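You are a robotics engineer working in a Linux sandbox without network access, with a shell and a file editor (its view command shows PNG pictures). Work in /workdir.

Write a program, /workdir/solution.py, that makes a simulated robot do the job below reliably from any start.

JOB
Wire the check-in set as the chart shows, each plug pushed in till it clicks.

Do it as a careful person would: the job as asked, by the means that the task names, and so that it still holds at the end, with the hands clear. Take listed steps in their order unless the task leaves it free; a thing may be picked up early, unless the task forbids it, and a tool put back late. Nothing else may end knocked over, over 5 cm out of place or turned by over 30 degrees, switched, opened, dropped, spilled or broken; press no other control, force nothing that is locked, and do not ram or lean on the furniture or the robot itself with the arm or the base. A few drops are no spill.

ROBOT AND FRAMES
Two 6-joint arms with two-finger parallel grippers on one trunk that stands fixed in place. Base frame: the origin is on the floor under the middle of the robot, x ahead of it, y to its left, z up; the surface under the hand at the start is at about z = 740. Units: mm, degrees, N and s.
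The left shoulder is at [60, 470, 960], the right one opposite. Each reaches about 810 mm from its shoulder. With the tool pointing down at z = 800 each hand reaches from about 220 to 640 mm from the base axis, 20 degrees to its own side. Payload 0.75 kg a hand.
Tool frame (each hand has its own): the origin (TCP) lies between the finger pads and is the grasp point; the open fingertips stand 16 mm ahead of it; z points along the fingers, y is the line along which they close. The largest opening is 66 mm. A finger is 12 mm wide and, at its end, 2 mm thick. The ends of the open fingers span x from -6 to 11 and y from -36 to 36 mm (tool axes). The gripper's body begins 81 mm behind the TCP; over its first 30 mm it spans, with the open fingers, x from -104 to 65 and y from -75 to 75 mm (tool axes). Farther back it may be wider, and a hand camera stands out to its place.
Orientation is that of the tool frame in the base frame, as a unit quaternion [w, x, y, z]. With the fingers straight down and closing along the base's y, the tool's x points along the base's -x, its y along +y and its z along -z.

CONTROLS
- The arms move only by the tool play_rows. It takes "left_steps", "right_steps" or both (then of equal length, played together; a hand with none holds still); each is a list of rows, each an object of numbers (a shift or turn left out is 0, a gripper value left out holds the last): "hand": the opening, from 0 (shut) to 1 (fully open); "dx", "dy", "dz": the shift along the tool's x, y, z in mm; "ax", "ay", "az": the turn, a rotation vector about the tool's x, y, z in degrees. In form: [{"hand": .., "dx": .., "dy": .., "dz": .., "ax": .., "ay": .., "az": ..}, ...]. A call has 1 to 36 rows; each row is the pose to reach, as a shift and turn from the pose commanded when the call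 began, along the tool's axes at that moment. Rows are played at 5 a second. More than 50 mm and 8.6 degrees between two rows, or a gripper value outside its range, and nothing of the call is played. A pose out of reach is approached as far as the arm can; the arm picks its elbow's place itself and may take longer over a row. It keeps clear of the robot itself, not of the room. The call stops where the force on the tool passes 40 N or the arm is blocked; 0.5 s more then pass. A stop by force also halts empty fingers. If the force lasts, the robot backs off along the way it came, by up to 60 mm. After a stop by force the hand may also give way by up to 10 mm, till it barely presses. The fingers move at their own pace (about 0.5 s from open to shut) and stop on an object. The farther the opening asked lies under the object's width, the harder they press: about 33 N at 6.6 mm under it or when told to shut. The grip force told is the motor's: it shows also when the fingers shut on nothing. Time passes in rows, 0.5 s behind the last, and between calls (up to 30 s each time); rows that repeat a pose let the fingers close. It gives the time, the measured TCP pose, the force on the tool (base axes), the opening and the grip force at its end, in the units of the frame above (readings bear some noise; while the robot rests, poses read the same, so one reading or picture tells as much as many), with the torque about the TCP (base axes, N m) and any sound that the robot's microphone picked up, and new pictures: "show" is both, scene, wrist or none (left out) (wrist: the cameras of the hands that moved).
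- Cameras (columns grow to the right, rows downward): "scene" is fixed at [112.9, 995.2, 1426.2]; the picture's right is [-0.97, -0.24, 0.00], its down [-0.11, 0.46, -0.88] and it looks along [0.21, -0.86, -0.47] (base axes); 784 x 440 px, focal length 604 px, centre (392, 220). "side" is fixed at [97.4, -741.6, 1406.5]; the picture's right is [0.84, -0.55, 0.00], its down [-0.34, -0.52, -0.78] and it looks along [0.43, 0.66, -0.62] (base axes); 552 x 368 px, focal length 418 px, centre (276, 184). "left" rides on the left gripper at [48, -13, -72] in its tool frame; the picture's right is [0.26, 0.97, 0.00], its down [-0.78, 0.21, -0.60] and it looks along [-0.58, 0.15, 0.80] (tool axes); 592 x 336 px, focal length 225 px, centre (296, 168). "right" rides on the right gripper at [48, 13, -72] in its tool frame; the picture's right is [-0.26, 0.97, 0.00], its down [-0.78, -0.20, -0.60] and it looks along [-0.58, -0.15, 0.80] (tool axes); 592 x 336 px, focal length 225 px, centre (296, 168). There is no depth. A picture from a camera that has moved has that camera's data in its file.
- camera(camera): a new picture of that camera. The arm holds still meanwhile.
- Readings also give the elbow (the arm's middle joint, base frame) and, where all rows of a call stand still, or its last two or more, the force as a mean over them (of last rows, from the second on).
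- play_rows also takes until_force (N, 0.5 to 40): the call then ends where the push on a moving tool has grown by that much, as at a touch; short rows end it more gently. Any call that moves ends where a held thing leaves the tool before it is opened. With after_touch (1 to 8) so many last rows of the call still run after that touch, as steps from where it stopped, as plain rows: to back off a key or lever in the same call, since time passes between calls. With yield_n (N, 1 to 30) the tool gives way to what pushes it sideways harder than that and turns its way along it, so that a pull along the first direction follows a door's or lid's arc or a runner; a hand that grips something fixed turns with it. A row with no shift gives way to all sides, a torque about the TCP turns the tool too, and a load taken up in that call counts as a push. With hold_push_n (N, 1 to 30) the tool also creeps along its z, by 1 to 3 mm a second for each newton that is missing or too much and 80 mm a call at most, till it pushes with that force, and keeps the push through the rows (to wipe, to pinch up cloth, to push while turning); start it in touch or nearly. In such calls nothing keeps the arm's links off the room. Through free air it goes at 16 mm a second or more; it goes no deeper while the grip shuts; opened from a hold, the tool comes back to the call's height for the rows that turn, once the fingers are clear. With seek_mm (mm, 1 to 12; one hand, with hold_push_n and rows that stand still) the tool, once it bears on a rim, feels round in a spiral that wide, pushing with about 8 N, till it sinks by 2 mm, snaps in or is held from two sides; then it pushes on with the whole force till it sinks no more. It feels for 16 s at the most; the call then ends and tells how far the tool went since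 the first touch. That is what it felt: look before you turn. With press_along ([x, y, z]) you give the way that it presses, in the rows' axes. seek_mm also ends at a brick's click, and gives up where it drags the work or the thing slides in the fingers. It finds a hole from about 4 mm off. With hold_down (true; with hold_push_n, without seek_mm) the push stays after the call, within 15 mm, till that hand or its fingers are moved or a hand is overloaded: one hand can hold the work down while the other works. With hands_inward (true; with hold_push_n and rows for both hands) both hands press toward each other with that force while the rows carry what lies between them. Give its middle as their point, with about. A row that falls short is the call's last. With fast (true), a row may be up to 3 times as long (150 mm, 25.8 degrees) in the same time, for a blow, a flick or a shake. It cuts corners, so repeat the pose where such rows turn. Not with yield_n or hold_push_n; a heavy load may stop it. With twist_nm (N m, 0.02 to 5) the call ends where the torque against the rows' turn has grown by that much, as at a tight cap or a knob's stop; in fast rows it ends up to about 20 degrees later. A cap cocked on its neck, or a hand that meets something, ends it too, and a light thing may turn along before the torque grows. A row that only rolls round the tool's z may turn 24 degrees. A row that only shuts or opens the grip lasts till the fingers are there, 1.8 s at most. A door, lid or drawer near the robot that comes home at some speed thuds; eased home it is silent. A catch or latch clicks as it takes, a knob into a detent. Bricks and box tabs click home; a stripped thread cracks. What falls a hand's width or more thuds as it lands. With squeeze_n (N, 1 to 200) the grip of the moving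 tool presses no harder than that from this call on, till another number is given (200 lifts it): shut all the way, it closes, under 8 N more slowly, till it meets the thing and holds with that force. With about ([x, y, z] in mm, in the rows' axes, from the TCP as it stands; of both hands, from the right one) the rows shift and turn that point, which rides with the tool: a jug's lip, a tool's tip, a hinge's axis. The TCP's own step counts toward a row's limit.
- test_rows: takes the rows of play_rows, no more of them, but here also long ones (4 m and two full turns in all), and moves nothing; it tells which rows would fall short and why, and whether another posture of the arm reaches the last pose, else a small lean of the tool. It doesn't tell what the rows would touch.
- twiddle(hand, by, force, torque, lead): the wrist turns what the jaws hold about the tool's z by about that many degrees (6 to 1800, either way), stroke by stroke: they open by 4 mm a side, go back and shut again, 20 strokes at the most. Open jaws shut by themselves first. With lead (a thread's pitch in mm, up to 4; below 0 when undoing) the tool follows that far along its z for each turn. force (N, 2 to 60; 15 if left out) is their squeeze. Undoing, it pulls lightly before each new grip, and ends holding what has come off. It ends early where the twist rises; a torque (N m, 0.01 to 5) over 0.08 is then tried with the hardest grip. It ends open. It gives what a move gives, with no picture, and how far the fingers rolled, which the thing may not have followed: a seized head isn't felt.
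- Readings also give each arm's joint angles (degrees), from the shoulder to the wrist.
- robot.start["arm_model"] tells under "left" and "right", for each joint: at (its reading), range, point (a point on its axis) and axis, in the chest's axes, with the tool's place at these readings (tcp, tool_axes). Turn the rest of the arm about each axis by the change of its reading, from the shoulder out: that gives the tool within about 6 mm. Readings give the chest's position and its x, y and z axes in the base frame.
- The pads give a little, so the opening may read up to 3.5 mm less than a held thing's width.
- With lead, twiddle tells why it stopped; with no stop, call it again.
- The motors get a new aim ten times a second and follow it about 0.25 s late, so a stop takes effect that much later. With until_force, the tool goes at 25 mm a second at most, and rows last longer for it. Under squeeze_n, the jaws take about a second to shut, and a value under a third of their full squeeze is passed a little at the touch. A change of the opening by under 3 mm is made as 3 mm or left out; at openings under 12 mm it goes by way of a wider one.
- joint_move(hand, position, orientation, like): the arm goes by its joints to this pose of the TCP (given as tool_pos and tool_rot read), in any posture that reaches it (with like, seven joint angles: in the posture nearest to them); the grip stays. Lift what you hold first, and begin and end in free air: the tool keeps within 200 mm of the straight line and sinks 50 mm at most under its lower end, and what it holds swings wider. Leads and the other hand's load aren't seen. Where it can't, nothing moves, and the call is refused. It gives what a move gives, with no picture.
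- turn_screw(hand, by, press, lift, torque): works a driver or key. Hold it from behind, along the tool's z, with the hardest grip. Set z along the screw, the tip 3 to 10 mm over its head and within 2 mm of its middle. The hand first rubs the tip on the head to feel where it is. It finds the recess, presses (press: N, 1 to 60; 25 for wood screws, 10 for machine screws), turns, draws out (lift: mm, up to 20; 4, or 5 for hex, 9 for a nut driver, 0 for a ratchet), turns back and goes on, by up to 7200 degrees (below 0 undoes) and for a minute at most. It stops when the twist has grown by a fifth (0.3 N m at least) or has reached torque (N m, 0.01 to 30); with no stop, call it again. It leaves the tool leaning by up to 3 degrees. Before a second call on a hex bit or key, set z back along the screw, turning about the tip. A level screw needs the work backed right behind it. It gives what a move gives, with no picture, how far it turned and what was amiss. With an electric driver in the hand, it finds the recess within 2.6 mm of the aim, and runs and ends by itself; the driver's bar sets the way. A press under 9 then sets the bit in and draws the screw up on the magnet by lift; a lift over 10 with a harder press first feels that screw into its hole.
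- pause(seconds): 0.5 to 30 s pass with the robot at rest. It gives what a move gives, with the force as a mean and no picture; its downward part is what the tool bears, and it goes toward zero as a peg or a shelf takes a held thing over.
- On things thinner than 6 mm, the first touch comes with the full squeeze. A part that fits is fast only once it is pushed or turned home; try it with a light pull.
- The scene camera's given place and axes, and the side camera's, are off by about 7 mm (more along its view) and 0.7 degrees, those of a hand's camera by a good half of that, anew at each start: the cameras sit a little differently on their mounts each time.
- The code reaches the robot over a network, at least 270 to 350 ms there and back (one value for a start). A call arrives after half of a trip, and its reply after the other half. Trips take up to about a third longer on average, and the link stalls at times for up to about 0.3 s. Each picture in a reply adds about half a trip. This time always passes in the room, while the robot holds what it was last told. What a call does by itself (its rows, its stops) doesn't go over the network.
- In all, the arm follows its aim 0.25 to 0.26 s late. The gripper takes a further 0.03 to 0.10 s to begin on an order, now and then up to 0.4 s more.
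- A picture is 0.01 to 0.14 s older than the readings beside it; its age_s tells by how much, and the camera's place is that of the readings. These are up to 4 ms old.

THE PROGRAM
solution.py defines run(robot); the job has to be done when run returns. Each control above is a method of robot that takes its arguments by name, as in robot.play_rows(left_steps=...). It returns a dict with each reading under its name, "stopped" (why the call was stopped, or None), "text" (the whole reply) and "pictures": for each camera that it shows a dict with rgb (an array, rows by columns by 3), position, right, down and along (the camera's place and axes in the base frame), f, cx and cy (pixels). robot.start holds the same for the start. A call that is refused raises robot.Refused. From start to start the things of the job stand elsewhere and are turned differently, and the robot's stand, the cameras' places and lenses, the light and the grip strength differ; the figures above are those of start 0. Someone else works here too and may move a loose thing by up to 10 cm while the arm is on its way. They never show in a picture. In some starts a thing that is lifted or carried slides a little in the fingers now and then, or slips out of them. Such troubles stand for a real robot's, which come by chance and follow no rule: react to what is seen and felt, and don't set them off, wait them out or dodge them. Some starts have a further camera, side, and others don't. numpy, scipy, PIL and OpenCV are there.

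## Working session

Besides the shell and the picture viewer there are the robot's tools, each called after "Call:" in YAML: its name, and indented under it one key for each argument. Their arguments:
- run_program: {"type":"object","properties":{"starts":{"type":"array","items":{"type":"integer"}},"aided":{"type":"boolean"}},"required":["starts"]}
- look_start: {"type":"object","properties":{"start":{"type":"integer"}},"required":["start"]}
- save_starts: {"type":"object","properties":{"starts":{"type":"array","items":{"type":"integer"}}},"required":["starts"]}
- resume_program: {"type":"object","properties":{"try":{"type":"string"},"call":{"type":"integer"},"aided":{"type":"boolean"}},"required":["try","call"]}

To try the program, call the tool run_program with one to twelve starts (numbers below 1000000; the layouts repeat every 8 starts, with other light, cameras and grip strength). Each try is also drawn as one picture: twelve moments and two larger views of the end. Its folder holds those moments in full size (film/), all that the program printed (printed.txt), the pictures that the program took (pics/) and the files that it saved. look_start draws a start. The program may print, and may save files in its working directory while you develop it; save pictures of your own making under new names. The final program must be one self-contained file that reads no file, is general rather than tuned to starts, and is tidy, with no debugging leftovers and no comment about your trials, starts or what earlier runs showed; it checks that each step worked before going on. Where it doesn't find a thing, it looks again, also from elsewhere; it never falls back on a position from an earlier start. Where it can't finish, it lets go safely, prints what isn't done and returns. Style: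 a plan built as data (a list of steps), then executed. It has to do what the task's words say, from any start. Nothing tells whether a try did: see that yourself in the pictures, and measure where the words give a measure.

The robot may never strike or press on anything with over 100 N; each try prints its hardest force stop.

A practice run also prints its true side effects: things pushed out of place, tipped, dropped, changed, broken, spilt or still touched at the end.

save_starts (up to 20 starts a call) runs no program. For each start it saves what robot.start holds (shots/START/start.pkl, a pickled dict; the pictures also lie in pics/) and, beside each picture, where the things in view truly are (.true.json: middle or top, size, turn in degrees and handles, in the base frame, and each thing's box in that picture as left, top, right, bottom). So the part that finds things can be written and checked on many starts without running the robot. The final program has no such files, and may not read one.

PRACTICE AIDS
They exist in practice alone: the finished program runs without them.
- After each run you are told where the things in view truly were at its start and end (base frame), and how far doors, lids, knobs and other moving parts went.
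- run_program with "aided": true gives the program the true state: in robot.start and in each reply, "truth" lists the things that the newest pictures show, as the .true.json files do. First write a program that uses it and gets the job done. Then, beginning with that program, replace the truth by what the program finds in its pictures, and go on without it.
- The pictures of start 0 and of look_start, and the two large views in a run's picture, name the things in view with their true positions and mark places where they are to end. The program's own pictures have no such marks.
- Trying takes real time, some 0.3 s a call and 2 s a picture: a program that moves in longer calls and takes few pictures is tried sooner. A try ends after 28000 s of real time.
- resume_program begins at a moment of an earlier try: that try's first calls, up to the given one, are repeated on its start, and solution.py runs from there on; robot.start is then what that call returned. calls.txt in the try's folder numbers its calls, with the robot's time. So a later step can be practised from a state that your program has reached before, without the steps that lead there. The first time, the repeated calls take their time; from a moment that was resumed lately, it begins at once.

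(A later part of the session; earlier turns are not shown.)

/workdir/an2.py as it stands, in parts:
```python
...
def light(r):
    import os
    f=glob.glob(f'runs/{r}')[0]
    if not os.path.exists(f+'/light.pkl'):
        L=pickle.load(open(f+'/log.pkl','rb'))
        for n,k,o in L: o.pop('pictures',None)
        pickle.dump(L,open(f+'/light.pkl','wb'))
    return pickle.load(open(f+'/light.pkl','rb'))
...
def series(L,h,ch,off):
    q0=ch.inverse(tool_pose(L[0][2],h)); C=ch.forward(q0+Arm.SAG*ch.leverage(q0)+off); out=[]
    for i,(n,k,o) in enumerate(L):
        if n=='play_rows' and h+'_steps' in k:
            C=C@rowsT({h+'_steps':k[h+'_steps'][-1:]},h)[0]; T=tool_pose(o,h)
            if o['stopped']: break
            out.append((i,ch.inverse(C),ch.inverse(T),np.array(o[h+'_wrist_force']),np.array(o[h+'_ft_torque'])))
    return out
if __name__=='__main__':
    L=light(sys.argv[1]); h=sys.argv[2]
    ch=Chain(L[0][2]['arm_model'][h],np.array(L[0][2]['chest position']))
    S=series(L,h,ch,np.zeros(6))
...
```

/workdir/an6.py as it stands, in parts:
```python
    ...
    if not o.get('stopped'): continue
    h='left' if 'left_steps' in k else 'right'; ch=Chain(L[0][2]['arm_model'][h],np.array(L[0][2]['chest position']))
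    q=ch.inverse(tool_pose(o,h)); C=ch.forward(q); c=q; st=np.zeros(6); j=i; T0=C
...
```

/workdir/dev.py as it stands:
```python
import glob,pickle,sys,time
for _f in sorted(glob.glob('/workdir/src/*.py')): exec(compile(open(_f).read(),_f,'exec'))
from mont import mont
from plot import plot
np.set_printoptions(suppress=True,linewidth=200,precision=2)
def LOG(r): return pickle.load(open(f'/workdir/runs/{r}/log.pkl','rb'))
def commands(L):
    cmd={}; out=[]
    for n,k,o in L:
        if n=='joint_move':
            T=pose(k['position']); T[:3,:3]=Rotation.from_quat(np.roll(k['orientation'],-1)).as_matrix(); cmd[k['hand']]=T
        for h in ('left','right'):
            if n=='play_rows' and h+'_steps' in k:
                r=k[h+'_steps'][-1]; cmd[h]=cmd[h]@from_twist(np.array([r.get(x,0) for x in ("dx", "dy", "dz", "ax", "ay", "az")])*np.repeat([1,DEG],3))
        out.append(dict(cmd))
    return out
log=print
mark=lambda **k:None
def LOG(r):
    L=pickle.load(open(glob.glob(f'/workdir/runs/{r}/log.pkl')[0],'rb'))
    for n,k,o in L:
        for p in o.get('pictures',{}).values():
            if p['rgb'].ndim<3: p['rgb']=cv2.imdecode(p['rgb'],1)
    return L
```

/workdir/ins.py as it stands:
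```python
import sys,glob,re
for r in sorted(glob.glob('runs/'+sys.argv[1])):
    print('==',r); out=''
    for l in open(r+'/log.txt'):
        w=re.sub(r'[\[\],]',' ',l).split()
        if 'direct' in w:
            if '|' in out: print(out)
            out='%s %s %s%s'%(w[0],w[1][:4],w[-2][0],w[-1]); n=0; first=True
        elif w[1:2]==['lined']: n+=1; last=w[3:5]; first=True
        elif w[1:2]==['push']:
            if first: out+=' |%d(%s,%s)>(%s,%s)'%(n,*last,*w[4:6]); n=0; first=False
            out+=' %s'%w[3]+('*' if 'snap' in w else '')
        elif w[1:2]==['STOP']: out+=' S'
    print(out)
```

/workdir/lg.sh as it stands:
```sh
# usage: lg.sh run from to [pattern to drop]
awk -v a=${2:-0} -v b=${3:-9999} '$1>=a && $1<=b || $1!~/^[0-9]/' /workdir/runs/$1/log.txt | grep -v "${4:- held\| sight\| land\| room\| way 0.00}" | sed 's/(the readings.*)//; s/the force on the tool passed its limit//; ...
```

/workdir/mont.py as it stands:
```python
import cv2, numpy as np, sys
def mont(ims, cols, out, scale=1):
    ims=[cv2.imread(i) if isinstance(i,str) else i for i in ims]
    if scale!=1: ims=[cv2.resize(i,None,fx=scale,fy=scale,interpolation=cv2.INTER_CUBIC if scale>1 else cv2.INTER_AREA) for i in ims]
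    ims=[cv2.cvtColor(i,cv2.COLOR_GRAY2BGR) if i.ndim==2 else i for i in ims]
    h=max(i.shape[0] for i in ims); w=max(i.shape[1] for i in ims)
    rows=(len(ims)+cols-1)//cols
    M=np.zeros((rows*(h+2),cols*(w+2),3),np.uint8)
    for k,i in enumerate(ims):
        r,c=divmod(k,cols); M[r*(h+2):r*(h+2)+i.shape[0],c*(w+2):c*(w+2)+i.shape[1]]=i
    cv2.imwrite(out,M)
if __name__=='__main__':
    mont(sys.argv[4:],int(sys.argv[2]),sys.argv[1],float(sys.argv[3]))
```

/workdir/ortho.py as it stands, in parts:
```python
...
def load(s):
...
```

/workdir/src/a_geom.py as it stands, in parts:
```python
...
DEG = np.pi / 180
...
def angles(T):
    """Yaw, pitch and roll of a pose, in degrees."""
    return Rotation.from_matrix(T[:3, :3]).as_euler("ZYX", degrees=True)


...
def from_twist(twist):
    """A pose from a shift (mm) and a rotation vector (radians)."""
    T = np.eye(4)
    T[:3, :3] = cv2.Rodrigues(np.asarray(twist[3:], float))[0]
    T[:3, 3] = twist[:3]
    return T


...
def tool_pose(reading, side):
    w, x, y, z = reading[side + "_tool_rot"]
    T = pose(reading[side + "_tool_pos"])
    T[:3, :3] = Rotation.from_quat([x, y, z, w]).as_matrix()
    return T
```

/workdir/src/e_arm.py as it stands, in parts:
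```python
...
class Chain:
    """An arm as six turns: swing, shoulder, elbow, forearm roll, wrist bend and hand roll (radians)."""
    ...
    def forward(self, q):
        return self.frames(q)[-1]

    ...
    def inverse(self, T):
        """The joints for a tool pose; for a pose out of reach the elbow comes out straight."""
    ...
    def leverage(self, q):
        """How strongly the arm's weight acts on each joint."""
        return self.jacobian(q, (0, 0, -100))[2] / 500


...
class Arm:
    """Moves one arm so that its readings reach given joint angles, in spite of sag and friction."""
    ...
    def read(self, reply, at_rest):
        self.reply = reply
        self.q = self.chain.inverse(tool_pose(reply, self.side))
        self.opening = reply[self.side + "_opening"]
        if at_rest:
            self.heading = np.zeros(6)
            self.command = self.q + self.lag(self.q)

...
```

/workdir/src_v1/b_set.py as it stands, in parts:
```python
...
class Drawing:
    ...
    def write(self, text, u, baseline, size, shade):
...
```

Call:
run_program:
  starts: [4,7]

```text
start 4: the program ran to its end; ended at 2856 s after 1100 calls; force stops 31, the hardest at 40 N; side effects: none; picture: runs/014_start4/film.png
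truly, at the start (base frame, mm): blue lead middle [330.0, 158.0, 743.0]; blue plug middle [478.0, 177.0, 745.0], turned -98.0 degrees; blue plug middle [411.0, 48.0, 745.0], turned -118.0 degrees; red lead middle [281.0, 249.0, 742.0]; red plug middle [348.0, 347.0, 745.0], turned -51.0 degrees; red plug middle [369.0, 340.0, 745.0], turned -27.0 degrees; yellow lead middle [293.0, -164.0, 741.0]; yellow plug middle [410.0, -101.0, 745.0], turned -82.0 degrees; yellow plug middle [423.0, -191.0, 745.0], turned -82.0 degrees; green lead middle [349.0, 58.0, 741.0]; green plug middle [459.0, 141.0, 745.0], turned -73.0 degrees; green plug middle [478.0, 44.0, 745.0], turned -74.0 degrees
truly, at the end (base frame, mm): blue lead middle [412.0, 218.0, 758.0]; blue plug middle [501.0, 362.0, 780.0], turned -83.0 degrees; blue plug middle [530.0, 97.0, 780.0], turned -86.0 degrees; red lead middle [409.0, 139.0, 761.0]; red plug middle [515.0, 249.0, 781.0], turned -85.0 degrees; red plug middle [535.0, 53.0, 780.0], turned -85.0 degrees; yellow lead middle [427.0, 8.0, 758.0]; yellow plug middle [525.0, 139.0, 780.0], turned -81.0 degrees; yellow plug middle [550.0, -99.0, 780.0], turned -87.0 degrees; green lead middle [438.0, -112.0, 759.0]; green plug middle [540.0, 8.0, 780.0], turned -83.0 degrees; green plug middle [562.0, -213.0, 780.0], turned -87.0 degrees
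45 STOP stopped in row 8 (left hand): the force on the tool passed its limit at 40 N (the readings
79 STOP stopped in row 8 (left hand): the held thing left the tool; the commanded pose is now the 
80 TROUBLE the fingers don't hold the plug alone
132 TROUBLE the plug is not where it was
137 TROUBLE the plug is not where it was
160 TROUBLE the fingers don't hold the plug alone
Not done: the blue plug for FIBRE MODEM (no loose blue plug is in sight).

start 7: the program ran to its end; ended at 947 s after 360 calls; force stops 8, the hardest at 40 N; side effects: none; picture: runs/014_start7/film.png
truly, at the start (base frame, mm): blue lead middle [281.0, 70.0, 736.0]; blue plug middle [411.0, 29.0, 739.0], turned -127.0 degrees; blue plug middle [348.0, -43.0, 740.0], turned -127.0 degrees; red lead middle [343.0, 215.0, 735.0]; red plug middle [475.0, 211.0, 739.0], turned -112.0 degrees; red plug middle [442.0, 127.0, 739.0], turned -112.0 degrees; yellow lead middle [268.0, -287.0, 735.0]; yellow plug middle [396.0, -252.0, 739.0], turned -95.0 degrees; yellow plug middle [388.0, -342.0, 739.0], turned -95.0 degrees; green lead middle [335.0, -56.0, 735.0]; green plug middle [468.0, -60.0, 739.0], turned -112.0 degrees; green plug middle [434.0, -144.0, 739.0], turned -112.0 degrees
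truly, at the end (base frame, mm): blue lead middle [425.0, 89.0, 754.0]; blue plug middle [543.0, 225.0, 774.0], turned -93.0 degrees; blue plug middle [516.0, -41.0, 774.0], turned -94.0 degrees; red lead middle [412.0, 39.0, 753.0]; red plug middle [532.0, 112.0, 774.0], turned -97.0 degrees; red plug middle [512.0, -84.0, 774.0], turned -97.0 degrees; yellow lead middle [400.0, -95.0, 752.0]; yellow plug middle [520.0, 3.0, 774.0], turned -94.0 degrees; yellow plug middle [496.0, -235.0, 774.0], turned -99.0 degrees; green lead middle [384.0, -222.0, 753.0]; green plug middle [507.0, -127.0, 774.0], turned -98.0 degrees; green plug middle [484.0, -350.0, 774.0], turned -98.0 degrees
97 STOP stopped in row 6 (left hand): the force on the tool passed its limit at 40 N (the readings
98 STOP stopped in row 7 (left hand): the force on the tool passed its limit at 40 N (the readings
107 STOP stopped in row 5 (left hand): the force on the tool passed its limit at 40 N (the readings
108 STOP stopped in row 6 (left hand): the force on the tool passed its limit at 40 N (the readings
109 STOP stopped in row 7 (left hand): the force on the tool passed its limit at 40 N (the readings
117 STOP stopped in row 6 (left hand): the force on the tool passed its limit at 40 N (the readings
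All eight plugs have clicked in as the chart shows.
```

```bash
cd /workdir && sh lg.sh 014_start4 25 9999 ' held\| sight\| land\| room\| way\|lined\|push\|opening\| seat\|STOP' | cut -c1-130| head -70; echo; sh lg.sh 014_start7 30 9999 ' held\| sight\| land\| room\| way\|lined\|push\|opening\| seat\|STOP' | head -60; python3 ins.py '014_*' | cut -c1-330
```

```text
26 blue[-137.7 -13.4 -34.5][-36 4 -2] blue[-57.9 108.9 -34.5][-10 2 12] red[-170.2 290.1 -35.1][33 -1 -5] red[-150.5 280.4 -34.9][
26 order 3.54 ['FIBRE MODEM', 'A', 'NOISE METER', 'CARD WRITER', 'D', 'B', 'C', 'DOOR LOCK HUB']
27 FIBRE MODEM blue[-57.7 108.3 -34.6][-13 1 1] direct 0.00 0 0 left 18
80 TROUBLE the fingers don't hold the plug alone
89 FIBRE MODEM blue[-131.9 -2.4 -34.9][-67 0 6] direct 0.00 0 0 left 18
102 NOTE pivot
103 rest 0.20 [-100. 340. -34.5] 50.00
113 FIBRE MODEM blue[-94.8 343.3 -34.3][59 4 -4] direct 0.00 0 0 left 18
122 NOTE pivot
123 rest 0.15 [-85. 280. -34.5] 50.00
131 FIBRE MODEM blue[-73.4 275.7 -34.3][45 -3 1] direct 0.00 0 0 left 18
132 TROUBLE the plug is not where it was
136 FIBRE MODEM blue[-73.4 275.7 -34.3][45 -2 0] direct 2.00 0 0 left 18
137 TROUBLE the plug is not where it was
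141 rest 0.10 [-85. 280. -34.5] 50.00
141 FIBRE MODEM blue[-79.5 279. -19.9][50 -2 -1] shift 3.20 -32 0 left 15
155 FIBRE MODEM blue[ -5.5 285.4 -34.3][-3 1 11] direct 0.76 0 0 left 27
160 TROUBLE the fingers don't hold the plug alone
164 rest 0.61 [-190. 20. -34.5] 50.00
164 A yellow[-153.1 -162.2 -35.1][ 2 1 -2] shift 2.28 0 0 right 15
176 A yellow[-189.4 19.4 -34.6][48 0 -1] direct 0.00 0 0 left 27
228 TROUBLE there is no place to lay the plug
237 A yellow[-56.4 68.7 -34.2][21 0 0] direct 0.00 0 0 left 27
277 NOISE METER yellow[-145.3 -209.3 -34.6][-70 0 2] direct 0.00 0 0 right 27
336 TROUBLE there is no place to lay the plug
343 NOISE METER yellow[ -82.5 -175.9 -34.7][-45 0 2] direct 0.00 0 0 right 27
394 CARD WRITER green[-70. -25.1 -35.2][9 1 0] direct 1.05 0 0 right 37
432 rest 0.26 [-85. 0. -34.5] 50.00
432 D green[-40.9 14. -34.6][55 -2 -2] shift 3.41 0 -25 left 25
444 D green[-82.1 -2.4 -34.7][50 1 -2] direct 0.11 0 0 right 37
476 TROUBLE there is no place to lay the plug
481 D green[-74. -69.7 -34.8][29 4 0] direct 0.28 0 0 right 37
535 TROUBLE there is no place to lay the plug
540 D green[-76.6 -67.4 -34.7][30 4 0] direct 0.32 0 0 right 37
584 TROUBLE there is no place to lay the plug
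589 D green[-77.1 -66.4 -34.7][28 4 0] direct 0.25 0 0 right 37
646 TROUBLE there is no place to lay the plug
651 D green[-73.1 -63.3 -34.7][27 3 0] direct 0.19 0 0 right 37
677 TROUBLE there is no place to lay the plug
682 D green[-75.3 -66.2 -34.7][28 4 0] direct 0.26 0 0 right 37
707 B blue[-36.9 239.6 -34.1][9 1 1] direct 0.09 0 0 left 27
725 C red[-131. 219.4 -34.5][35 1 -1] direct 0.00 0 0 left 27
747 DOOR LOCK HUB red[-161.4 284. -34.6][79 -1 -3] direct 0.02 0 0 left 27
789 order 0.00 ['FIBRE MODEM']
954 order 0.00 ['FIBRE MODEM']
cpu 185

31 blue[-126.1 81. -34.7][-34 5 -5] blue[-181.4 2.2 -34.7][-30 1 -5] red[-104.9 181.1 -34.9][-17 3 -2] red[-79.8 267.7 -34.6][-17 0 -1] green[-60.4 -2.4 -34.4][-18 4 -3] 
31 order 2.13 ['A', 'FIBRE MODEM', 'NOISE METER', 'CARD WRITER', 'D', 'C', 'B', 'DOOR LOCK HUB']
33 rest 3.87 [-115. 0. -34.5] -10.00
33 A yellow[-112. -201. -34.8][ 1 0 -1] shift 2.36 0 0 right 15
44 rest 3.44 [-115. 0. -34.5] -10.00
44 A yellow[-109.7 -2.2 -34.6][20 0 -2] shift 2.28 0 0 right 15
59 rest 2.63 [-130. 40. -34.5] -10.00
59 A yellow[-108.3 -0.4 -34.6][20 0 -2] shift 2.28 0 0 right 15
74 A yellow[-128.2 40.4 -34.6][12 0 -2] direct 0.00 0 0 left 32
135 rest 1.61 [-55. 60. -34.5] -10.00
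140 A yellow[-47. 61.7 -34.6][12 2 0] direct 0.50 0 0 left 37
159 FIBRE MODEM blue[-125. 81.1 -35.8][-30 1 12] direct 0.07 0 0 left 22
183 NOISE METER yellow[-126.5 -218.2 -34.6][-66 0 2] direct 0.00 0 0 right 27
202 CARD WRITER green[-84.3 -89.6 -35.7][-15 2 4] direct 0.00 0 0 right 18
227 D green[-58.5 30.8 -34.6][45 0 -3] direct 0.01 0 0 right 27
251 rest 2.07 [-190. 80. -34.5] 10.00
251 C red[-104.6 181.2 -34.9][-14 1 8] shift 2.28 0 0 left 15
265 rest 1.58 [-190. 40. -34.5] -10.00
265 C red[-173.8 73.9 -34.6][-34 2 2] shift 2.28 0 0 left 15
280 C red[-190.2 37.5 -34.6][-44 1 3] direct 0.43 0 0 right 18
303 B blue[-117.3 -88.3 -34.6][-83 3 16] direct 0.02 0 0 right 27
334 DOOR LOCK HUB red[-81.9 258.6 -34.6][52 0 -1] direct 0.00 0 0 left 27
359 order 0 []
359 order 0 []
cpu 95
== runs/014_start4
27 FIBR l18 |1(-0.1,0.7)>(0.2,-0.9) 3.5 4.2 5.7 7.1 8.6 10.2 S |1(0.3,1.9)>(-2.5,-6.1) -2.9 |1(0.9,-2.1)>(-0.5,-1.2) 2.4 3.3 5.4 6.3 7.3 8.9 |1(1.9,-1.)>(-0.3,-0.7) 3.2 3.7 5.1 6.5 7.5 8.5 |1(-1.6,0.2)>(-1.1,-2.1) 2.1 4. 4.6 7.9 9.6 S
176 A l27 |1(-1.,1.)>(-0.8,-0.3) 1.3 4. 6.6 7.8 8. 8.5 S |1(0.5,2.7)>(0.2,2.5) 6. 6. 6. 6.2 6.3 6.4 S |1(0.4,3.2)>(0.3,3.1) 5. S |1(0.7,3.6)>(0.5,3.3) 4.4 S |1(0.5,2.1)>(0.1,1.8) 3.7 3.7 3.8 S |1(1.,-4.2)>(-3.9,-7.6) -2.4
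237 A l27 |1(-1.7,1.4)>(-1.2,-1.) 0.7 |1(0.4,-0.)>(-0.6,-0.5) 1.4 4.8 8.7 10.6 11.6 13.5 S S |1(1.,2.)>(0.8,1.6) 8.8 9. 9.6 9.6 9.7 10.8
277 NOIS r27 |1(0.4,0.4)>(0.4,-0.2) 3.5 5.1 7.1 7.9 8.6 9.4 S S |1(-0.8,1.2)>(-0.8,1.2) 7.3 7.3 7.4 7.4 7.5 8.1 S S |1(-0.5,-2.)>(0.,-1.6) 2. 2.1 |1(-1.,-0.8)>(3.8,-2.2) 1.4 |1(-0.6,-0.1)>(0.3,0.3) 4.4 5.1 6.8 8. 8.4 9.8 S S |1(-0.8,2.4)>(-0.9,2.1) 7.9 7.8 7.8 7.8 8.
343 NOIS r27 |1(1.,1.1)>(0.8,-0.3) 3.6 5.8 6.5 7.7 8.2 8.5 S S |1(-1.2,-2.8)>(0.6,-3.2) 1.7 1.7 |1(-0.8,0.3)>(0.5,-0.) 3.3 4.4 6.5 7.4 8.5 S |1(-2.7,-2.5)>(0.4,-1.) 5.8 6.5 7.8 10.1 11.4 12.7*
394 CARD r37 |1(-0.5,0.)>(-0.1,-0.7) 3.8 4.4 5.8 7.5 8.3 8.7 S |1(-0.8,0.8)>(0.9,-3.3) 1.4 1.6 |1(0.1,-0.8)>(-0.1,-0.9) 3.5 4.6 6.5 7.4 10. 10.9*
444 D r37 |1(0.1,-0.4)>(0.3,-0.3) 2.7 5.6 6.6 7.6 8.1 8.3 S S |1(-1.1,1.3)>(-0.9,1.4) 5.4 5.3 5.5 5.5 5.5 5.7 S
481 D r37 |1(-0.2,0.2)>(0.6,0.) 2.9 5.8 6.9 8.3 8.4 8.9 S S |1(-1.3,2.4)>(-0.9,2.1) 6.4 6.3 6.3 6.3 6.6 6.5 S S |1(-1.2,-2.)>(1.8,-4.) -0.2 |1(1.9,-0.4)>(3.9,-2.6) -0.1 |1(-0.5,0.1)>(0.7,0.1) 2.2 3.9 4.8 6.1 6.4 6.5 |1(-2.,-1.5)>(3.2,-3.2) 0.5
540 D r37 |1(0.6,0.7)>(4.5,-0.9) 0.8 |1(1.3,1.3)>(1.2,0.5) 0.8 |1(-0.2,1.7)>(0.8,0.6) 2.1 4. 6.4 6.7 6.9 7.3 S |1(1.5,-1.7)>(3.3,-5.6) -0.3 |1(1.1,0.1)>(0.9,-4.2) -0.5 |1(0.,-3.1)>(2.8,-4.9) -0.4
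589 D r37 |1(0.8,0.3)>(1.1,-0.1) 2.1 5.8 7.7 7.9 8.4 8.9 |1(0.7,1.3)>(0.4,0.) 2.9 4.7 6.1 7.5 8.4 8.6 S S |1(-1.6,2.5)>(-1.3,2.2) 6.8 6.7 6.7 6.7 S |1(-0.8,-0.1)>(0.4,-1.7) 1.6 3.6 4.8 5.4 6.4 6.9 |1(-0.3,-1.8)>(3.8,-4.1) -1. |1(-0.8,-1.8)>(5.4,-4.8) -1.1
651 D r37 |1(0.5,-0.)>(0.5,-0.1) 2.7 4.9 6.1 6.9 7.5 7.7 S S |1(-1.1,1.1)>(2.9,-7.6) -0.2
682 D r37 |1(0.9,1.1)>(0.7,0.) 2.4 5. 6.5 9.6 11.4*
707 B l27 |1(1.3,-0.)>(-0.2,-0.5) 2.5 6.2 9.6 11.7*
725 C l27 |1(0.5,-0.6)>(-0.7,-0.5) 1.6 5.6 7.3 11.2*
747 DOOR l27 |1(-0.2,0.4)>(-0.1,-0.4) 3.1 5.5 7.4 8.9 11.5*
== runs/014_start7
74 A l32 |1(-0.6,1.)>(-0.5,0.3) 2.5 4.8 6.2 6.8 7.5 7.6 S S |1(0.4,1.7)>(0.1,1.3) 6.7 6.8 6.8 6.9 7.2 7.2 S S S |1(0.2,1.2)>(0.4,1.2) 6.6 6.8 7. 7. 7.1 7.1 S S |1(0.5,1.4)>(0.3,1.4) 5.5 5.6 5.7 5.7 5.8 5.8 S |1(-1.,-0.7)>(-0.8,-2.3) 0.
140 A l37 |1(-0.4,-0.5)>(-0.7,-0.3) 1.1 4.1 6.3 6.5 10.*
159 FIBR l22 |1(-1.6,0.5)>(-0.5,-1.5) 3.7 5.4 7.7 11.1 13.1*
183 NOIS r27 |1(0.7,1.4)>(0.3,0.4) 3.8 4.9 6.2 8.1 10.9*
202 CARD r18 |1(0.1,0.1)>(2.2,-1.8) 1.3 1.5 |1(1.3,0.9)>(-0.2,-0.4) 3.5 5.1 7.4 10.2 12.1*
227 D r27 |1(0.8,-0.)>(1.1,-0.2) 0.7 |1(0.1,0.4)>(0.2,-0.3) 2. 4.6 5.5 9.8*
280 C r18 |1(0.9,0.9)>(1.1,0.2) 1.5 5.1 7.3 11.2*
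303 B r27 |1(2.5,-0.8)>(2.4,-0.8) 1. 1. |1(0.2,0.6)>(0.8,-0.7) 1.8 5. 6.5 6.8 9.2 11.*
334 DOOR l27 |1(-0.6,-0.)>(-0.4,-0.2) 2.1 4.7 6.3 9.3 9.5 11.*
```

```bash
cd /workdir && sh lg.sh 014_start4 27 80 ' sight\| land\| room\| way' | cut -c1-100| head -50; sh lg.sh 014_start4 277 300 ' sight\| land\| room\| way' | cut -c1-100;  sh lg.sh 012_start4 186 202 ' sight\| land\| room\| way' | cut -c1-100
```

```text
27 FIBRE MODEM blue[-57.7 108.3 -34.6][-13 1 1] direct 0.00 0 0 left 18
32 opening 13.90
32 held [ 2.4 0.2 13.4] [-0.8 16.8 0.3] 0.99 1 13.90
35 held [ 2.1 0.3 14. ] [-0.7 17.4 0.6] 1.00 1 13.90
36 held [ 2.2 0.4 14. ] [-0.5 17.4 0.4] 1.00 1 13.90
37 lined [-4.1 -0.1 0.7]
38 push 0 [ 3.5 0.2 -0.9] [-12.1, 1.8, 4.9] None
39 push 12 [ 4.2 0.4 -0.8] [-11.0, -1.6, -2.3] None
40 push 18 [ 5.7 0. -0.1] [-11.9, -1.5, -3.0] None
41 push 24 [ 7.1 -0. 0.2] [-18.4, -2.5, -2.5] None
42 push 29 [ 8.6 -0.2 0.4] [-24.6, -3.7, -1.5] None
43 push 34 [10.2 -0.2 1. ] [-28.2, -4.0, -2.0] None
45 STOP stopped in row 8 (left hand): at 40 N (the readings
46 held [ 2. 0.3 16.6] [-0. 21.9 0.6] 1.00 1 13.90
47 lined [5.8 0.3 1.9]
48 push 0 [-2.9 -2.5 -6.1] [-7.3, 2.0, 0.6] None
51 held [ 1.3 0.4 18.2] [-0.2 25.9 0.6] 1.00 1 13.90
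52 lined [-9.2 0.9 -2.1]
53 push 0 [ 2.4 -0.5 -1.2] [-9.2, 0.9, 3.0] None
54 push 12 [ 3.3 -0.1 -0.7] [-5.3, -0.2, -2.2] None
55 push 18 [ 5.4 0.1 -0.3] [-9.6, -1.8, -4.5] None
56 push 24 [ 6.3 0.3 -0.2] [-16.8, -2.4, -1.9] None
57 push 29 [7.3 0.4 0.2] [-20.4, -2.5, -0.6] None
58 push 34 [ 8.9 -0.2 1. ] [-27.9, -1.8, -0.5] None
61 held [ 1. 0.3 21.4] [-0.2 31. 0.5] 1.00 1 13.90
62 lined [-6.2 1.9 -1. ]
63 push 0 [ 3.2 -0.3 -0.7] [-10.6, 1.3, 3.9] None
64 push 12 [ 3.7 -0.3 -0.5] [-7.1, -1.2, -3.2] None
65 push 18 [5.1 0.3 0.1] [-8.1, -1.0, -0.9] None
66 push 24 [ 6.5 -0.4 0.5] [-13.4, -1.5, -1.4] None
67 push 29 [ 7.5 -0.2 0.8] [-20.9, -1.3, -0.3] None
68 push 34 [ 8.5 -0.2 1.1] [-23.4, -3.1, 1.1] None
71 held [ 0.6 0. 24.6] [-0.6 36.9 0.4] 0.98 1 13.90
72 lined [-4.7 -1.6 0.2]
73 push 0 [ 2.1 -1.1 -2.1] [-13.1, 3.1, 4.0] None
74 push 12 [ 4. -0.6 -0.8] [-5.5, -2.4, -0.6] None
75 push 18 [ 4.6 -0.2 -0.4] [-11.8, -3.2, 0.1] None
76 push 24 [7.9 0.5 2.2] [-13.4, -3.5, -3.0] None
77 push 29 [9.6 0.6 3.4] [-20.6, -3.9, -1.7] None
79 STOP stopped in row 8 (left hand): the held thing left the tool; the commanded pose is now the 
80 TROUBLE the fingers don't hold the plug alone
cpu 185
277 NOISE METER yellow[-145.3 -209.3 -34.6][-70 0 2] direct 0.00 0 0 right 27
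282 opening 13.80
282 held [ 1. -0.3 13.2] [ 0.1 26.9 -0.1] 1.00 1 13.80
285 held [ 1. -0.2 13.2] [-0. 26.6 0.1] 1.00 1 13.90
286 held [ 1. -0.2 13.2] [-0. 26.7 -0.1] 1.00 1 13.90
287 lined [-4. 0.4 0.4]
288 push 0 [ 3.5 0.4 -0.2] [-14.3, -11.8, 5.2] None
289 push 12 [ 5.1 -0.5 0.2] [-13.0, -3.6, -4.2] None
290 push 18 [ 7.1 -0.6 1. ] [-9.5, 4.6, -3.8] None
291 push 24 [ 7.9 -0.7 1.6] [-17.5, 2.3, -3.3] None
292 push 29 [ 8.6 -0.4 1.6] [-23.5, -2.0, -3.3] None
293 push 34 [ 9.4 -0.5 2.6] [-24.9, -0.9, -2.5] None
295 STOP stopped in row 7 (right hand): at 40 N (the reading
296 STOP stopped in row 7 (right hand): at 40 N (the reading
296 held [ 1.9 -0.1 13.9] [ 1.5 31.8 0.5] 1.00 1 13.90
297 lined [ 7.3 -0.8 1.2]
298 push 0 [ 7.3 -0.8 1.2] [0.4, -2.6, -1.2] None
299 push 12 [ 7.3 -0.8 1.3] [2.0, 10.0, -4.8] None
300 push 18 [ 7.4 -0.7 1.3] [-6.0, 6.4, -3.0] None
cpu 185
186 NOISE METER yellow[-145.1 -235.4 -34.6][-74 0 2] direct 0.04 right 22
190 held [ 1. -0.1 12.2] [-0.2 21.9 -0.2] 1.00 1 13.90
193 held [ 0.8 -0.1 12.4] [-0.4 21.8 -0.2] 1.00 1 13.90
194 held [ 0.7 -0.2 12.6] [-0.4 21.7 -0.2] 1.00 1 13.90
195 lined [-5. 0.3 0.7]
196 push 2 [6.8 0.1 0.3] [-19.9, -14.7, 6.3] None
197 push 9 [7.7 0.1 0.2] [-22.8, -12.2, 5.2] None
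198 push 16 [10.1 0.2 0. ] [-25.6, -11.3, 2.7] None
199 push 23 [12.4 0. 0.1] [-27.0, -9.9, 0.3] snap
cpu 51
```

```bash
cd /workdir && cat an2.py | head -20; cat > pu.py <<'E'
from dev import *
import os
def light(r):
    p=f'runs/{r}/light.pkl'
    if not os.path.exists(p):
        L=pickle.load(open(f'runs/{r}/log.pkl','rb'))
        for n,k,o in L: o.pop('pictures',None)
        pickle.dump(L,open(p,'wb'))
    return pickle.load(open(p,'rb'))
if __name__=='__main__':
  L=light(sys.argv[1]); a,b=map(int,sys.argv[2:4]); st=L[0][2]
  S=[k['S'] for n,k,o in L[:b] if 'S' in k][-1]
  h='left' if 'left_steps' in L[a][1] else 'right'
  ch=Chain(st['arm_model'][h],np.array(st['chest position']))
  T0=tool_pose(L[a][2],h); C=T0.copy(); q0=ch.inverse(T0); print('q',q0/DEG,angles(S)[0])
  np.set_printoptions(precision=1)
  for i in range(a+1,b+1):
    n,k,o=L[i]; r=k[h+'_steps'][-1]; C=C@from_twist(np.array([r.get(x,0) for x in Arm.ROW_KEYS])*np.repeat([1,DEG],3)); T=tool_pose(o,h)
    print(i,(T-T0)[:3,3]@S[:3,:3],'lead',(C-T)[:3,3]@S[:3,:3],(ch.inverse(C)-ch.inverse(T))/DEG,'F',np.array(o[h+'_wrist_force'])@S[:3,:3],'T',np.array(o[h+'_ft_torque'])@S[:3,:3],o.get('heard',''),'S' if o['stopped'] else '')
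    if o['stopped']: C=T
E
sh lg.sh 012_start4 89 107 ' sight\| land\| room\| way\|held' | cut -c1-80; sh lg.sh 012_start4 164 186 ' sight\| land\| room\| way\|held' | cut -c1-80;  sh lg.sh 014_start4 444 462 ' sight\| land\| room\| way\|held' | cut -c1-80
```

```text
from dev import *
from scipy.optimize import least_squares
def light(r):
    import os
    f=glob.glob(f'runs/{r}')[0]
    if not os.path.exists(f+'/light.pkl'):
        L=pickle.load(open(f+'/log.pkl','rb'))
        for n,k,o in L: o.pop('pictures',None)
        pickle.dump(L,open(f+'/light.pkl','wb'))
    return pickle.load(open(f+'/light.pkl','rb'))
def rowsT(k,h): return [from_twist(np.array([r.get(x,0) for x in ("dx", "dy", "dz", "ax", "ay", "az")])*np.repeat([1,DEG],3)) for r in k[h+'_steps']]
def series(L,h,ch,off):
    q0=ch.inverse(tool_pose(L[0][2],h)); C=ch.forward(q0+Arm.SAG*ch.leverage(q0)+off); out=[]
    for i,(n,k,o) in enumerate(L):
        if n=='play_rows' and h+'_steps' in k:
            C=C@rowsT({h+'_steps':k[h+'_steps'][-1:]},h)[0]; T=tool_pose(o,h)
            if o['stopped']: break
            out.append((i,ch.inverse(C),ch.inverse(T),np.array(o[h+'_wrist_force']),np.array(o[h+'_ft_torque'])))
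    return out
if __name__=='__main__':
89 D green[-174.8 60.7 -34.6][31 1 -4] direct 1.31 right 37
99 lined [-4.9 0.1 -0. ]
100 push 2 [ 7.1 -0.1 0.2] [-20.3, -23.1, 6.2] None
101 push 9 [10.3 0. 0.3] [-13.0, -6.3, 2.2] None
102 push 16 [12. 0.1 0.5] [-4.7, 11.2, -3.8] snap
107 DOOR LOCK HUB red[-187.1 249.2 -34.6][64 -1 -1] direct 0.04 left 22
cpu 51
164 A yellow[-144.4 16. -34.8][38 0 -1] direct 0.04 left 22
177 lined [-4.9 0.5 0.2]
178 push 2 [ 6.2 -0.1 -0.3] [-16.9, 10.9, 7.2] None
179 push 9 [ 7.9 -0.3 -0.8] [-10.6, 0.9, 5.8] None
180 push 16 [ 8.2 -0.5 -1.4] [-13.9, -1.4, 7.3] None
181 push 23 [12.1 -0.4 -1.6] [-30.5, 10.3, 2.5] snap
186 NOISE METER yellow[-145.1 -235.4 -34.6][-74 0 2] direct 0.04 right 22
cpu 51
444 D green[-82.1 -2.4 -34.7][50 1 -2] direct 0.11 0 0 right 37
450 opening 13.90
455 lined [-4.6 0.1 -0.4]
456 push 0 [ 2.7 0.3 -0.3] [-16.4, -20.1, 5.5] None
457 push 12 [ 5.6 -0.5 0.4] [-13.1, -5.7, -2.9] None
458 push 18 [ 6.6 -0.3 0.4] [-8.3, 6.1, -4.9] None
459 push 24 [ 7.6 -0.2 1. ] [-18.8, -4.7, -2.6] None
460 push 29 [ 8.1 -0.1 1.4] [-21.7, -7.5, -2.4] None
461 push 34 [ 8.3 -0.1 1.8] [-26.9, -12.4, -3.1] None
cpu 185
```

```bash
cd /workdir && cat >> pu.py <<'E'
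E
python3 - <<'E'
s=open('/workdir/pu.py').read()
s=s.replace("C=T0.copy(); q0=ch.inverse(T0);","q0=ch.inverse(T0); hd=np.sign(q0-ch.inverse(tool_pose(L[a-1][2],h))); C=ch.forward(q0+(Arm.FRICTION+Arm.LOAD_FRICTION*abs(ch.leverage(q0)))*hd);")
open('/workdir/pu.py','w').write(s)
E
python3 pu.py 012_start4 99 103; python3 pu.py 014_start4 455 464;  python3 pu.py 012_start4 177 182; python3 pu.py 012_start4 195 200; python3 pu.py 014_start4 287 296
```

```text
q [ 54.87 -17.11  36.81 -38.58  49.72  66.88] 5.5288244315524855
100 [12.3 -0.3  0.3] lead [ 8.9 -6.9 -6.6] [-0.9  1.3 -1.1 -0.5 -0.4 -0.1] F [-22.4 -21.    6.2] T [ 0.1 -0.2 -0. ]  
101 [15.4  0.2 -0. ] lead [ 21.4 -19.5   0.2] [-2.4  0.3 -0.1 -1.4 -1.3 -0.2] F [-13.5  -5.    2.2] T [-0.2  0.3 -0.3]  
102 [16.9 -0.  -0.1] lead [ 32.9 -32.3  15.3] [-3.7 -1.1  0.2 -1.6 -0.8 -0.4] F [-3.6 11.6 -3.8] T [-0.1  0.3 -0.3] snap 
103 [17.  -0.  -0.3] lead [-0.3 -1.1 -2.2] [-0.1  0.1  0.2  0.2 -0.  -0.1] F [-1.   0.2  1.6] T [-0.1 -0.1 -0.2]  
q [ 54.68 -16.98  36.57 -37.93  49.65  66.1 ] 5.5065202352899885
456 [7.4 0.1 0.1] lead [ 4.2 -3.9 -7.9] [-0.5  1.2 -0.8 -0.1 -0.2 -0.2] F [-18.3 -18.5   5.4] T [ 0.1 -0.1 -0.1]  
457 [10.3 -0.8  0.7] lead [ 29.8 -32.    7.7] [-3.5 -0.3 -0.2 -1.7 -0.1  0.3] F [-13.6  -4.4  -2.9] T [0.2 0.2 0.1]  
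458 [11.3 -0.7  0.6] lead [ 45.9 -48.8  12.8] [-5.3 -0.4 -0.5 -2.5 -0.5  0.1] F [-7.7  6.9 -4.9] T [-0.   0.6 -0.1]  
459 [12.2 -0.6  1.1] lead [ 48.4 -48.   16.6] [-5.4 -0.7 -0.3 -3.  -1.3  0.1] F [-19.2  -2.9  -2.6] T [ 0.   0.6 -0.1]  
460 [12.6 -0.5  1.4] lead [ 50.8 -47.3  20.4] [-5.4 -0.7 -0.7 -3.8 -1.4  0.4] F [-22.3  -5.4  -2.4] T [-0.1  0.7 -0.2]  
461 [12.8 -0.6  1.7] lead [ 53.  -46.4  24.1] [-5.4 -0.6 -1.3 -4.1 -1.3 -0.1] F [-28.   -9.7  -3.2] T [ 0.2  0.7 -0.2]  
462 [12.8 -0.7  1.5] lead [-0.3 -0.2 -0. ] [ 0.  -0.1  0.3 -0.1 -0.1  0. ] F [-1.1  0.8 -1.5] T [ 0.  -0.1  0.1]  
463 [11.2 -1.4  1.9] lead [-25.8   4.5   5.5] [ 2.1 -4.   6.6 -0.7 -0.3  3.7] F [-12.1 -13.7   0.2] T [ 0.  -0.1  0.1]  S
464 [10.8 -1.6  1.7] lead [-17.4   4.5   6.3] [ 1.5 -1.8  1.6  1.4  2.5  0.9] F [ -6.8 -10.   -1.3] T [ 0.  -0.1  0.2]  S
q [-41.92 -35.25  67.04  21.9   46.36 -63.77] 5.540771925541998
178 [11.  -0.8 -0.2] lead [ 9.8  4.9 -3.9] [ 1.   0.7 -0.3  0.6 -1.3  0.1] F [-15.8  12.5   7.2] T [-0.2 -0.2  0.1]  
179 [12.6 -0.7 -1. ] lead [17.8 16.9 -4.3] [ 2.3  0.5  0.3  1.3 -1.6 -0.5] F [-10.5   1.9   5.8] T [0.2 0.2 0.2]  
180 [12.9 -0.9 -1.7] lead [30.5 23.7  1.9] [ 3.6  0.4 -0.5  1.9 -1.6 -0.1] F [-14.   -0.1   7.3] T [0.2 0.3 0.2]  
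181 [16.7 -0.6 -2.2] lead [42.8 28.5 11.8] [ 4.6 -0.1 -1.3  2.6 -2.   0.2] F [-29.4  13.2   2.5] T [-0.1  0.4  0.3] snap 
182 [17.  -0.1 -1.9] lead [-0.3  0.7 -1.1] [ 0.   0.1 -0.  -0.1  0.1 -0.1] F [ 1.  -2.4  1.6] T [-0.1 -0.1  0. ]  
q [ 43.04 -29.32  55.52 -19.07  47.25  45.36] 5.534385652917163
196 [12.1 -0.1 -0.3] lead [ 8.  -5.4 -4.9] [-0.9  0.9 -0.6  0.  -1.  -0.5] F [-21.2 -12.7   6.3] T [ 0.1 -0.2 -0.1]  
197 [13.  -0.  -0.5] lead [ 19.2 -13.3   1.4] [-2.   0.5 -0.8 -0.7 -2.  -0.5] F [-23.9 -10.    5.2] T [-0.1  0.3 -0.1]  
198 [15.3 -0.1 -0.9] lead [ 27.9 -22.7   7.3] [-3.   0.2 -1.1 -1.5 -2.  -0.3] F [-26.6  -8.8   2.7] T [-0.2  0.4 -0.2]  
199 [17.4 -0.2 -1. ] lead [ 36.8 -32.1  14.6] [-4.  -0.2 -1.5 -2.2 -2.1 -0.2] F [-27.8  -7.3   0.3] T [-0.1  0.5 -0.2] snap 
200 [17.3 -0.2 -1.1] lead [-0.3 -1.  -1. ] [-0.1 -0.1  0.4  0.1 -0.4 -0.1] F [2.6 2.2 1.1] T [ 0.1 -0.1 -0. ]  
q [ 44.15 -30.77  59.86 -25.78  42.17  52.31] 5.49099917347434
288 [ 7.7 -0.  -0.4] lead [ 3.6 -2.8 -6.2] [-0.4  0.9 -0.4 -0.4 -0.5  0.1] F [-15.4 -10.4   5.1] T [ 0.  -0.2 -0.1]  
289 [ 9.2 -1.  -0.2] lead [ 21.7 -21.3   9.1] [-2.7 -0.1 -1.2 -0.8 -0.1 -0.3] F [-13.3  -2.3  -4.2] T [-0.   0.2 -0. ]  
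290 [11.2 -1.   0.4] lead [ 32.2 -33.9  13.3] [-4.1 -0.4 -1.1 -1.6 -0.8 -0.4] F [-9.   5.5 -3.8] T [-0.2  0.6 -0.1]  
291 [11.9 -1.   0.9] lead [ 44.  -46.1  18.2] [-5.6 -0.5 -1.6 -2.2 -1.5 -0.5] F [-17.2   4.   -3.3] T [-0.2  0.8 -0. ]  
292 [12.6 -0.9  0.9] lead [ 48.9 -49.3  22.7] [-6.  -0.7 -1.7 -3.2 -1.9  0.2] F [-23.6   0.3  -3.3] T [-0.3  0.8 -0.2]  
293 [13.3 -1.   1.6] lead [ 51.9 -47.9  26. ] [-6.1 -0.7 -2.2 -2.8 -2.2 -0.7] F [-24.9   1.5  -2.5] T [-0.2  0.9 -0.2]  
294 [13.2 -1.   1.5] lead [0.4 0.2 0.4] [-0.   0.  -0.2  0.3  0.1 -0.3] F [-1.4 -0.7 -1.3] T [-0.1 -0.  -0. ]  
295 [12.5 -1.   1.4] lead [-27.2   3.5   4.1] [ 1.9 -3.3  5.   0.3  0.6  1.7] F [-6.1 -5.7 -1.8] T [ 0.1 -0.2  0.1]  S
296 [12.  -1.1  1.7] lead [-19.3   3.    3.8] [ 1.4 -1.9  2.1  1.4  2.3  0.4] F [-5.5 -5.9 -2.6] T [ 0.1 -0.2  0.1]  S
```

```bash
cd /workdir && python3 - <<'E'
import re
for r in ('013_start2','013_start7'):
    out=[]
    for l in open(f'runs/{r}/log.txt'):
        w=re.sub(r'[\[\],]',' ',l).split()
        if 'direct' in w: print(w[1],w[-2:]); done=False
        elif w[1:2]==['push'] and not done:
            a=w.index('ang'); line=' '.join(['F'+w[2],'rd',*w[3:6],'F',*w[7:10]]); sn=w[-1]=='snap'
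        elif w[1:2]==['seen'] and not done:
            print(' ',line,'seen',*w[3:6],'ang',*w[6:9],'*'*sn); done=sn
E
```

```text
B ['left', '22']
  F6 rd 4.2 -0.3 -1.8 F -3. -3.1 -1.2 seen 3.4 -0.8 0.1 ang -0.6 -1.8 0.4 
  F10 rd 3.7 -1. -0.4 F -16.9 10.3 -1.4 seen 3.4 -0.8 -0.8 ang -0.7 0. 0.6 
  F14 rd 3.7 -1.1 -1.3 F -16.2 4.3 -3.1 seen 3.4 -0.7 -0.6 ang -0.6 -0.4 0.6 
  F18 rd 8.6 0.6 -0.6 F -9.7 -6.7 -6.2 seen 8.4 0.5 -1.3 ang -1.5 1.6 0.2 
  F22 rd 10.7 0.1 -1.8 F -10. -10.6 -3.8 seen 10.2 0.5 -1.5 ang -1.8 2.1 0.1 
  F26 rd 13.2 -0.2 -2.1 F -11.7 -9.6 -6.8 seen 12.6 0.6 -1.1 ang -2. 1.5 0.3 *
FIBRE ['left', '18']
  F6 rd 3.8 0.4 -2.1 F -6.8 0.3 -1.7 seen 4.1 0.4 -2.4 ang -0.5 0.6 0.2 
  F10 rd 4.5 0.1 -2.6 F -10.4 0.5 -1.6 seen 4.1 0.4 -2.1 ang -0.5 0.2 0.1 
  F14 rd 4.7 0. -2.5 F -15.7 1. -1.2 seen 4.2 0.4 -2.3 ang -0.5 0.4 -0. 
  F18 rd 5. -0. -2.9 F -17.4 -1.1 0.9 seen 4.4 0.4 -2.3 ang -0.4 0.3 -0.1 
  F22 rd 5.2 -0.3 -3.2 F -20.1 -1.2 6.4 seen 4.4 0.3 -2.3 ang -0.4 0.1 -0.1 
  F26 rd 5.5 -0.3 -3.5 F -23.7 -1.6 7.1 seen 4.6 0.3 -2.2 ang -0.4 -0. -0.2 
  F30 rd 5.6 -0.5 -3.4 F -30.5 -0.8 5.7 seen 4.8 0.3 -2.3 ang -0.4 -0.3 -0.1 
  F34 rd 6. -0.4 -3.3 F -36.7 -0.3 7.9 seen 4.7 0.3 -2. ang -0.3 -0.4 -0.2 
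DOOR ['left', '18']
  F6 rd 4.7 0.2 -0.6 F -3.7 -1.1 -3.8 seen 4.3 0.2 0. ang -0.1 -0.3 -0.2 
  F10 rd 6.2 0.2 -0.3 F -6.9 -0.8 -2.3 seen 6. 0.2 0.2 ang -0.6 -0.5 -0.4 
  F14 rd 7. -0.2 0. F -11.5 -2.1 -2.7 seen 7. 0.2 0.9 ang -0.8 -1.8 -0.2 
  F18 rd 9.9 -0.2 1.1 F -14.6 -0.2 -4.5 seen 10.4 0.2 1.1 ang -1. -1.7 -0.8 *
B ['right', '27']
B ['right', '27']
  F6 rd 3.3 -0. -0.5 F -10.1 -9.2 -2.1 seen 3.8 -0.2 -0.5 ang -0. -0.7 -0.4 
  F10 rd 4.6 -0.5 -0.4 F -13.3 -7.4 -2.4 seen 5. -0.8 -0.5 ang 0.3 -1.2 -0.7 
  F14 rd 7.6 -0.8 -0.5 F -11.3 3.7 -1.9 seen 6.5 -0.4 -0. ang 0.6 -1. 0.1 
  F18 rd 10.2 -0.4 0.3 F -10.8 5.4 -6.8 seen 9.5 -0.3 0.2 ang 0.6 -0.6 0.7 
  F22 rd 11.3 -0.2 0.5 F -13.2 2.8 -5.5 seen 10.8 -0.2 0.4 ang 0.8 -0.5 0.7 *
FIBRE ['left', '22']
  F6 rd 4.1 0.1 -0.8 F -2.8 -1.4 -2.3 seen 4.2 -0.5 -0.8 ang -0.3 0.1 0.2 
  F10 rd 4.9 0.3 -1.1 F -1.1 -3.5 -4. seen 5. -0.1 -0.8 ang 0.1 0.1 0. 
  F14 rd 6.1 0.8 -0.9 F -5.8 -2.7 -6.1 seen 6.8 0.1 -0.9 ang -0.2 -0.3 0.1 
  F18 rd 7.8 0.9 -0.7 F -7.1 -3.5 -5.7 seen 7.9 -0.1 -0.4 ang -0.7 -1.1 0.1 
  F22 rd 9.4 0.7 -0.7 F -16.8 -1.7 -5.2 seen 9.3 0.2 -0.4 ang -0.6 -0.6 -0.3 
  F26 rd 12.4 1. -0.2 F -15.8 -1.8 -6.6 seen 12.4 0.3 -0.3 ang -0.4 0. -0.5 *
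DOOR ['left', '18']
  F6 rd 3.2 0.3 -0.5 F -5.7 1.2 -0.9 seen 3.3 -0.1 -0. ang 0.2 1.1 0.5 
  F10 rd 3.8 0.5 -0.4 F -12.4 3.4 -2.9 seen 3.6 0.1 0. ang 0.3 1.2 0.5 
  F14 rd 5.7 1.2 -0.3 F -23.2 7.5 -3.8 seen 5.6 0.4 0. ang -0. 0.5 0.6 
  F18 rd 5.9 1.3 -0.3 F -17.3 0.1 -4.2 seen 5.7 0.5 0. ang 0.1 0.8 0.5 
  F22 rd 8. 1.2 -0.3 F -13. -4.3 -4.6 seen 7.3 0.3 0. ang -0.1 1.2 0.3 
  F26 rd 11.6 1.2 -0.1 F -22.1 -0.4 -6.6 seen 11.4 0.2 0.1 ang -0.3 0.6 -0.2 *
```

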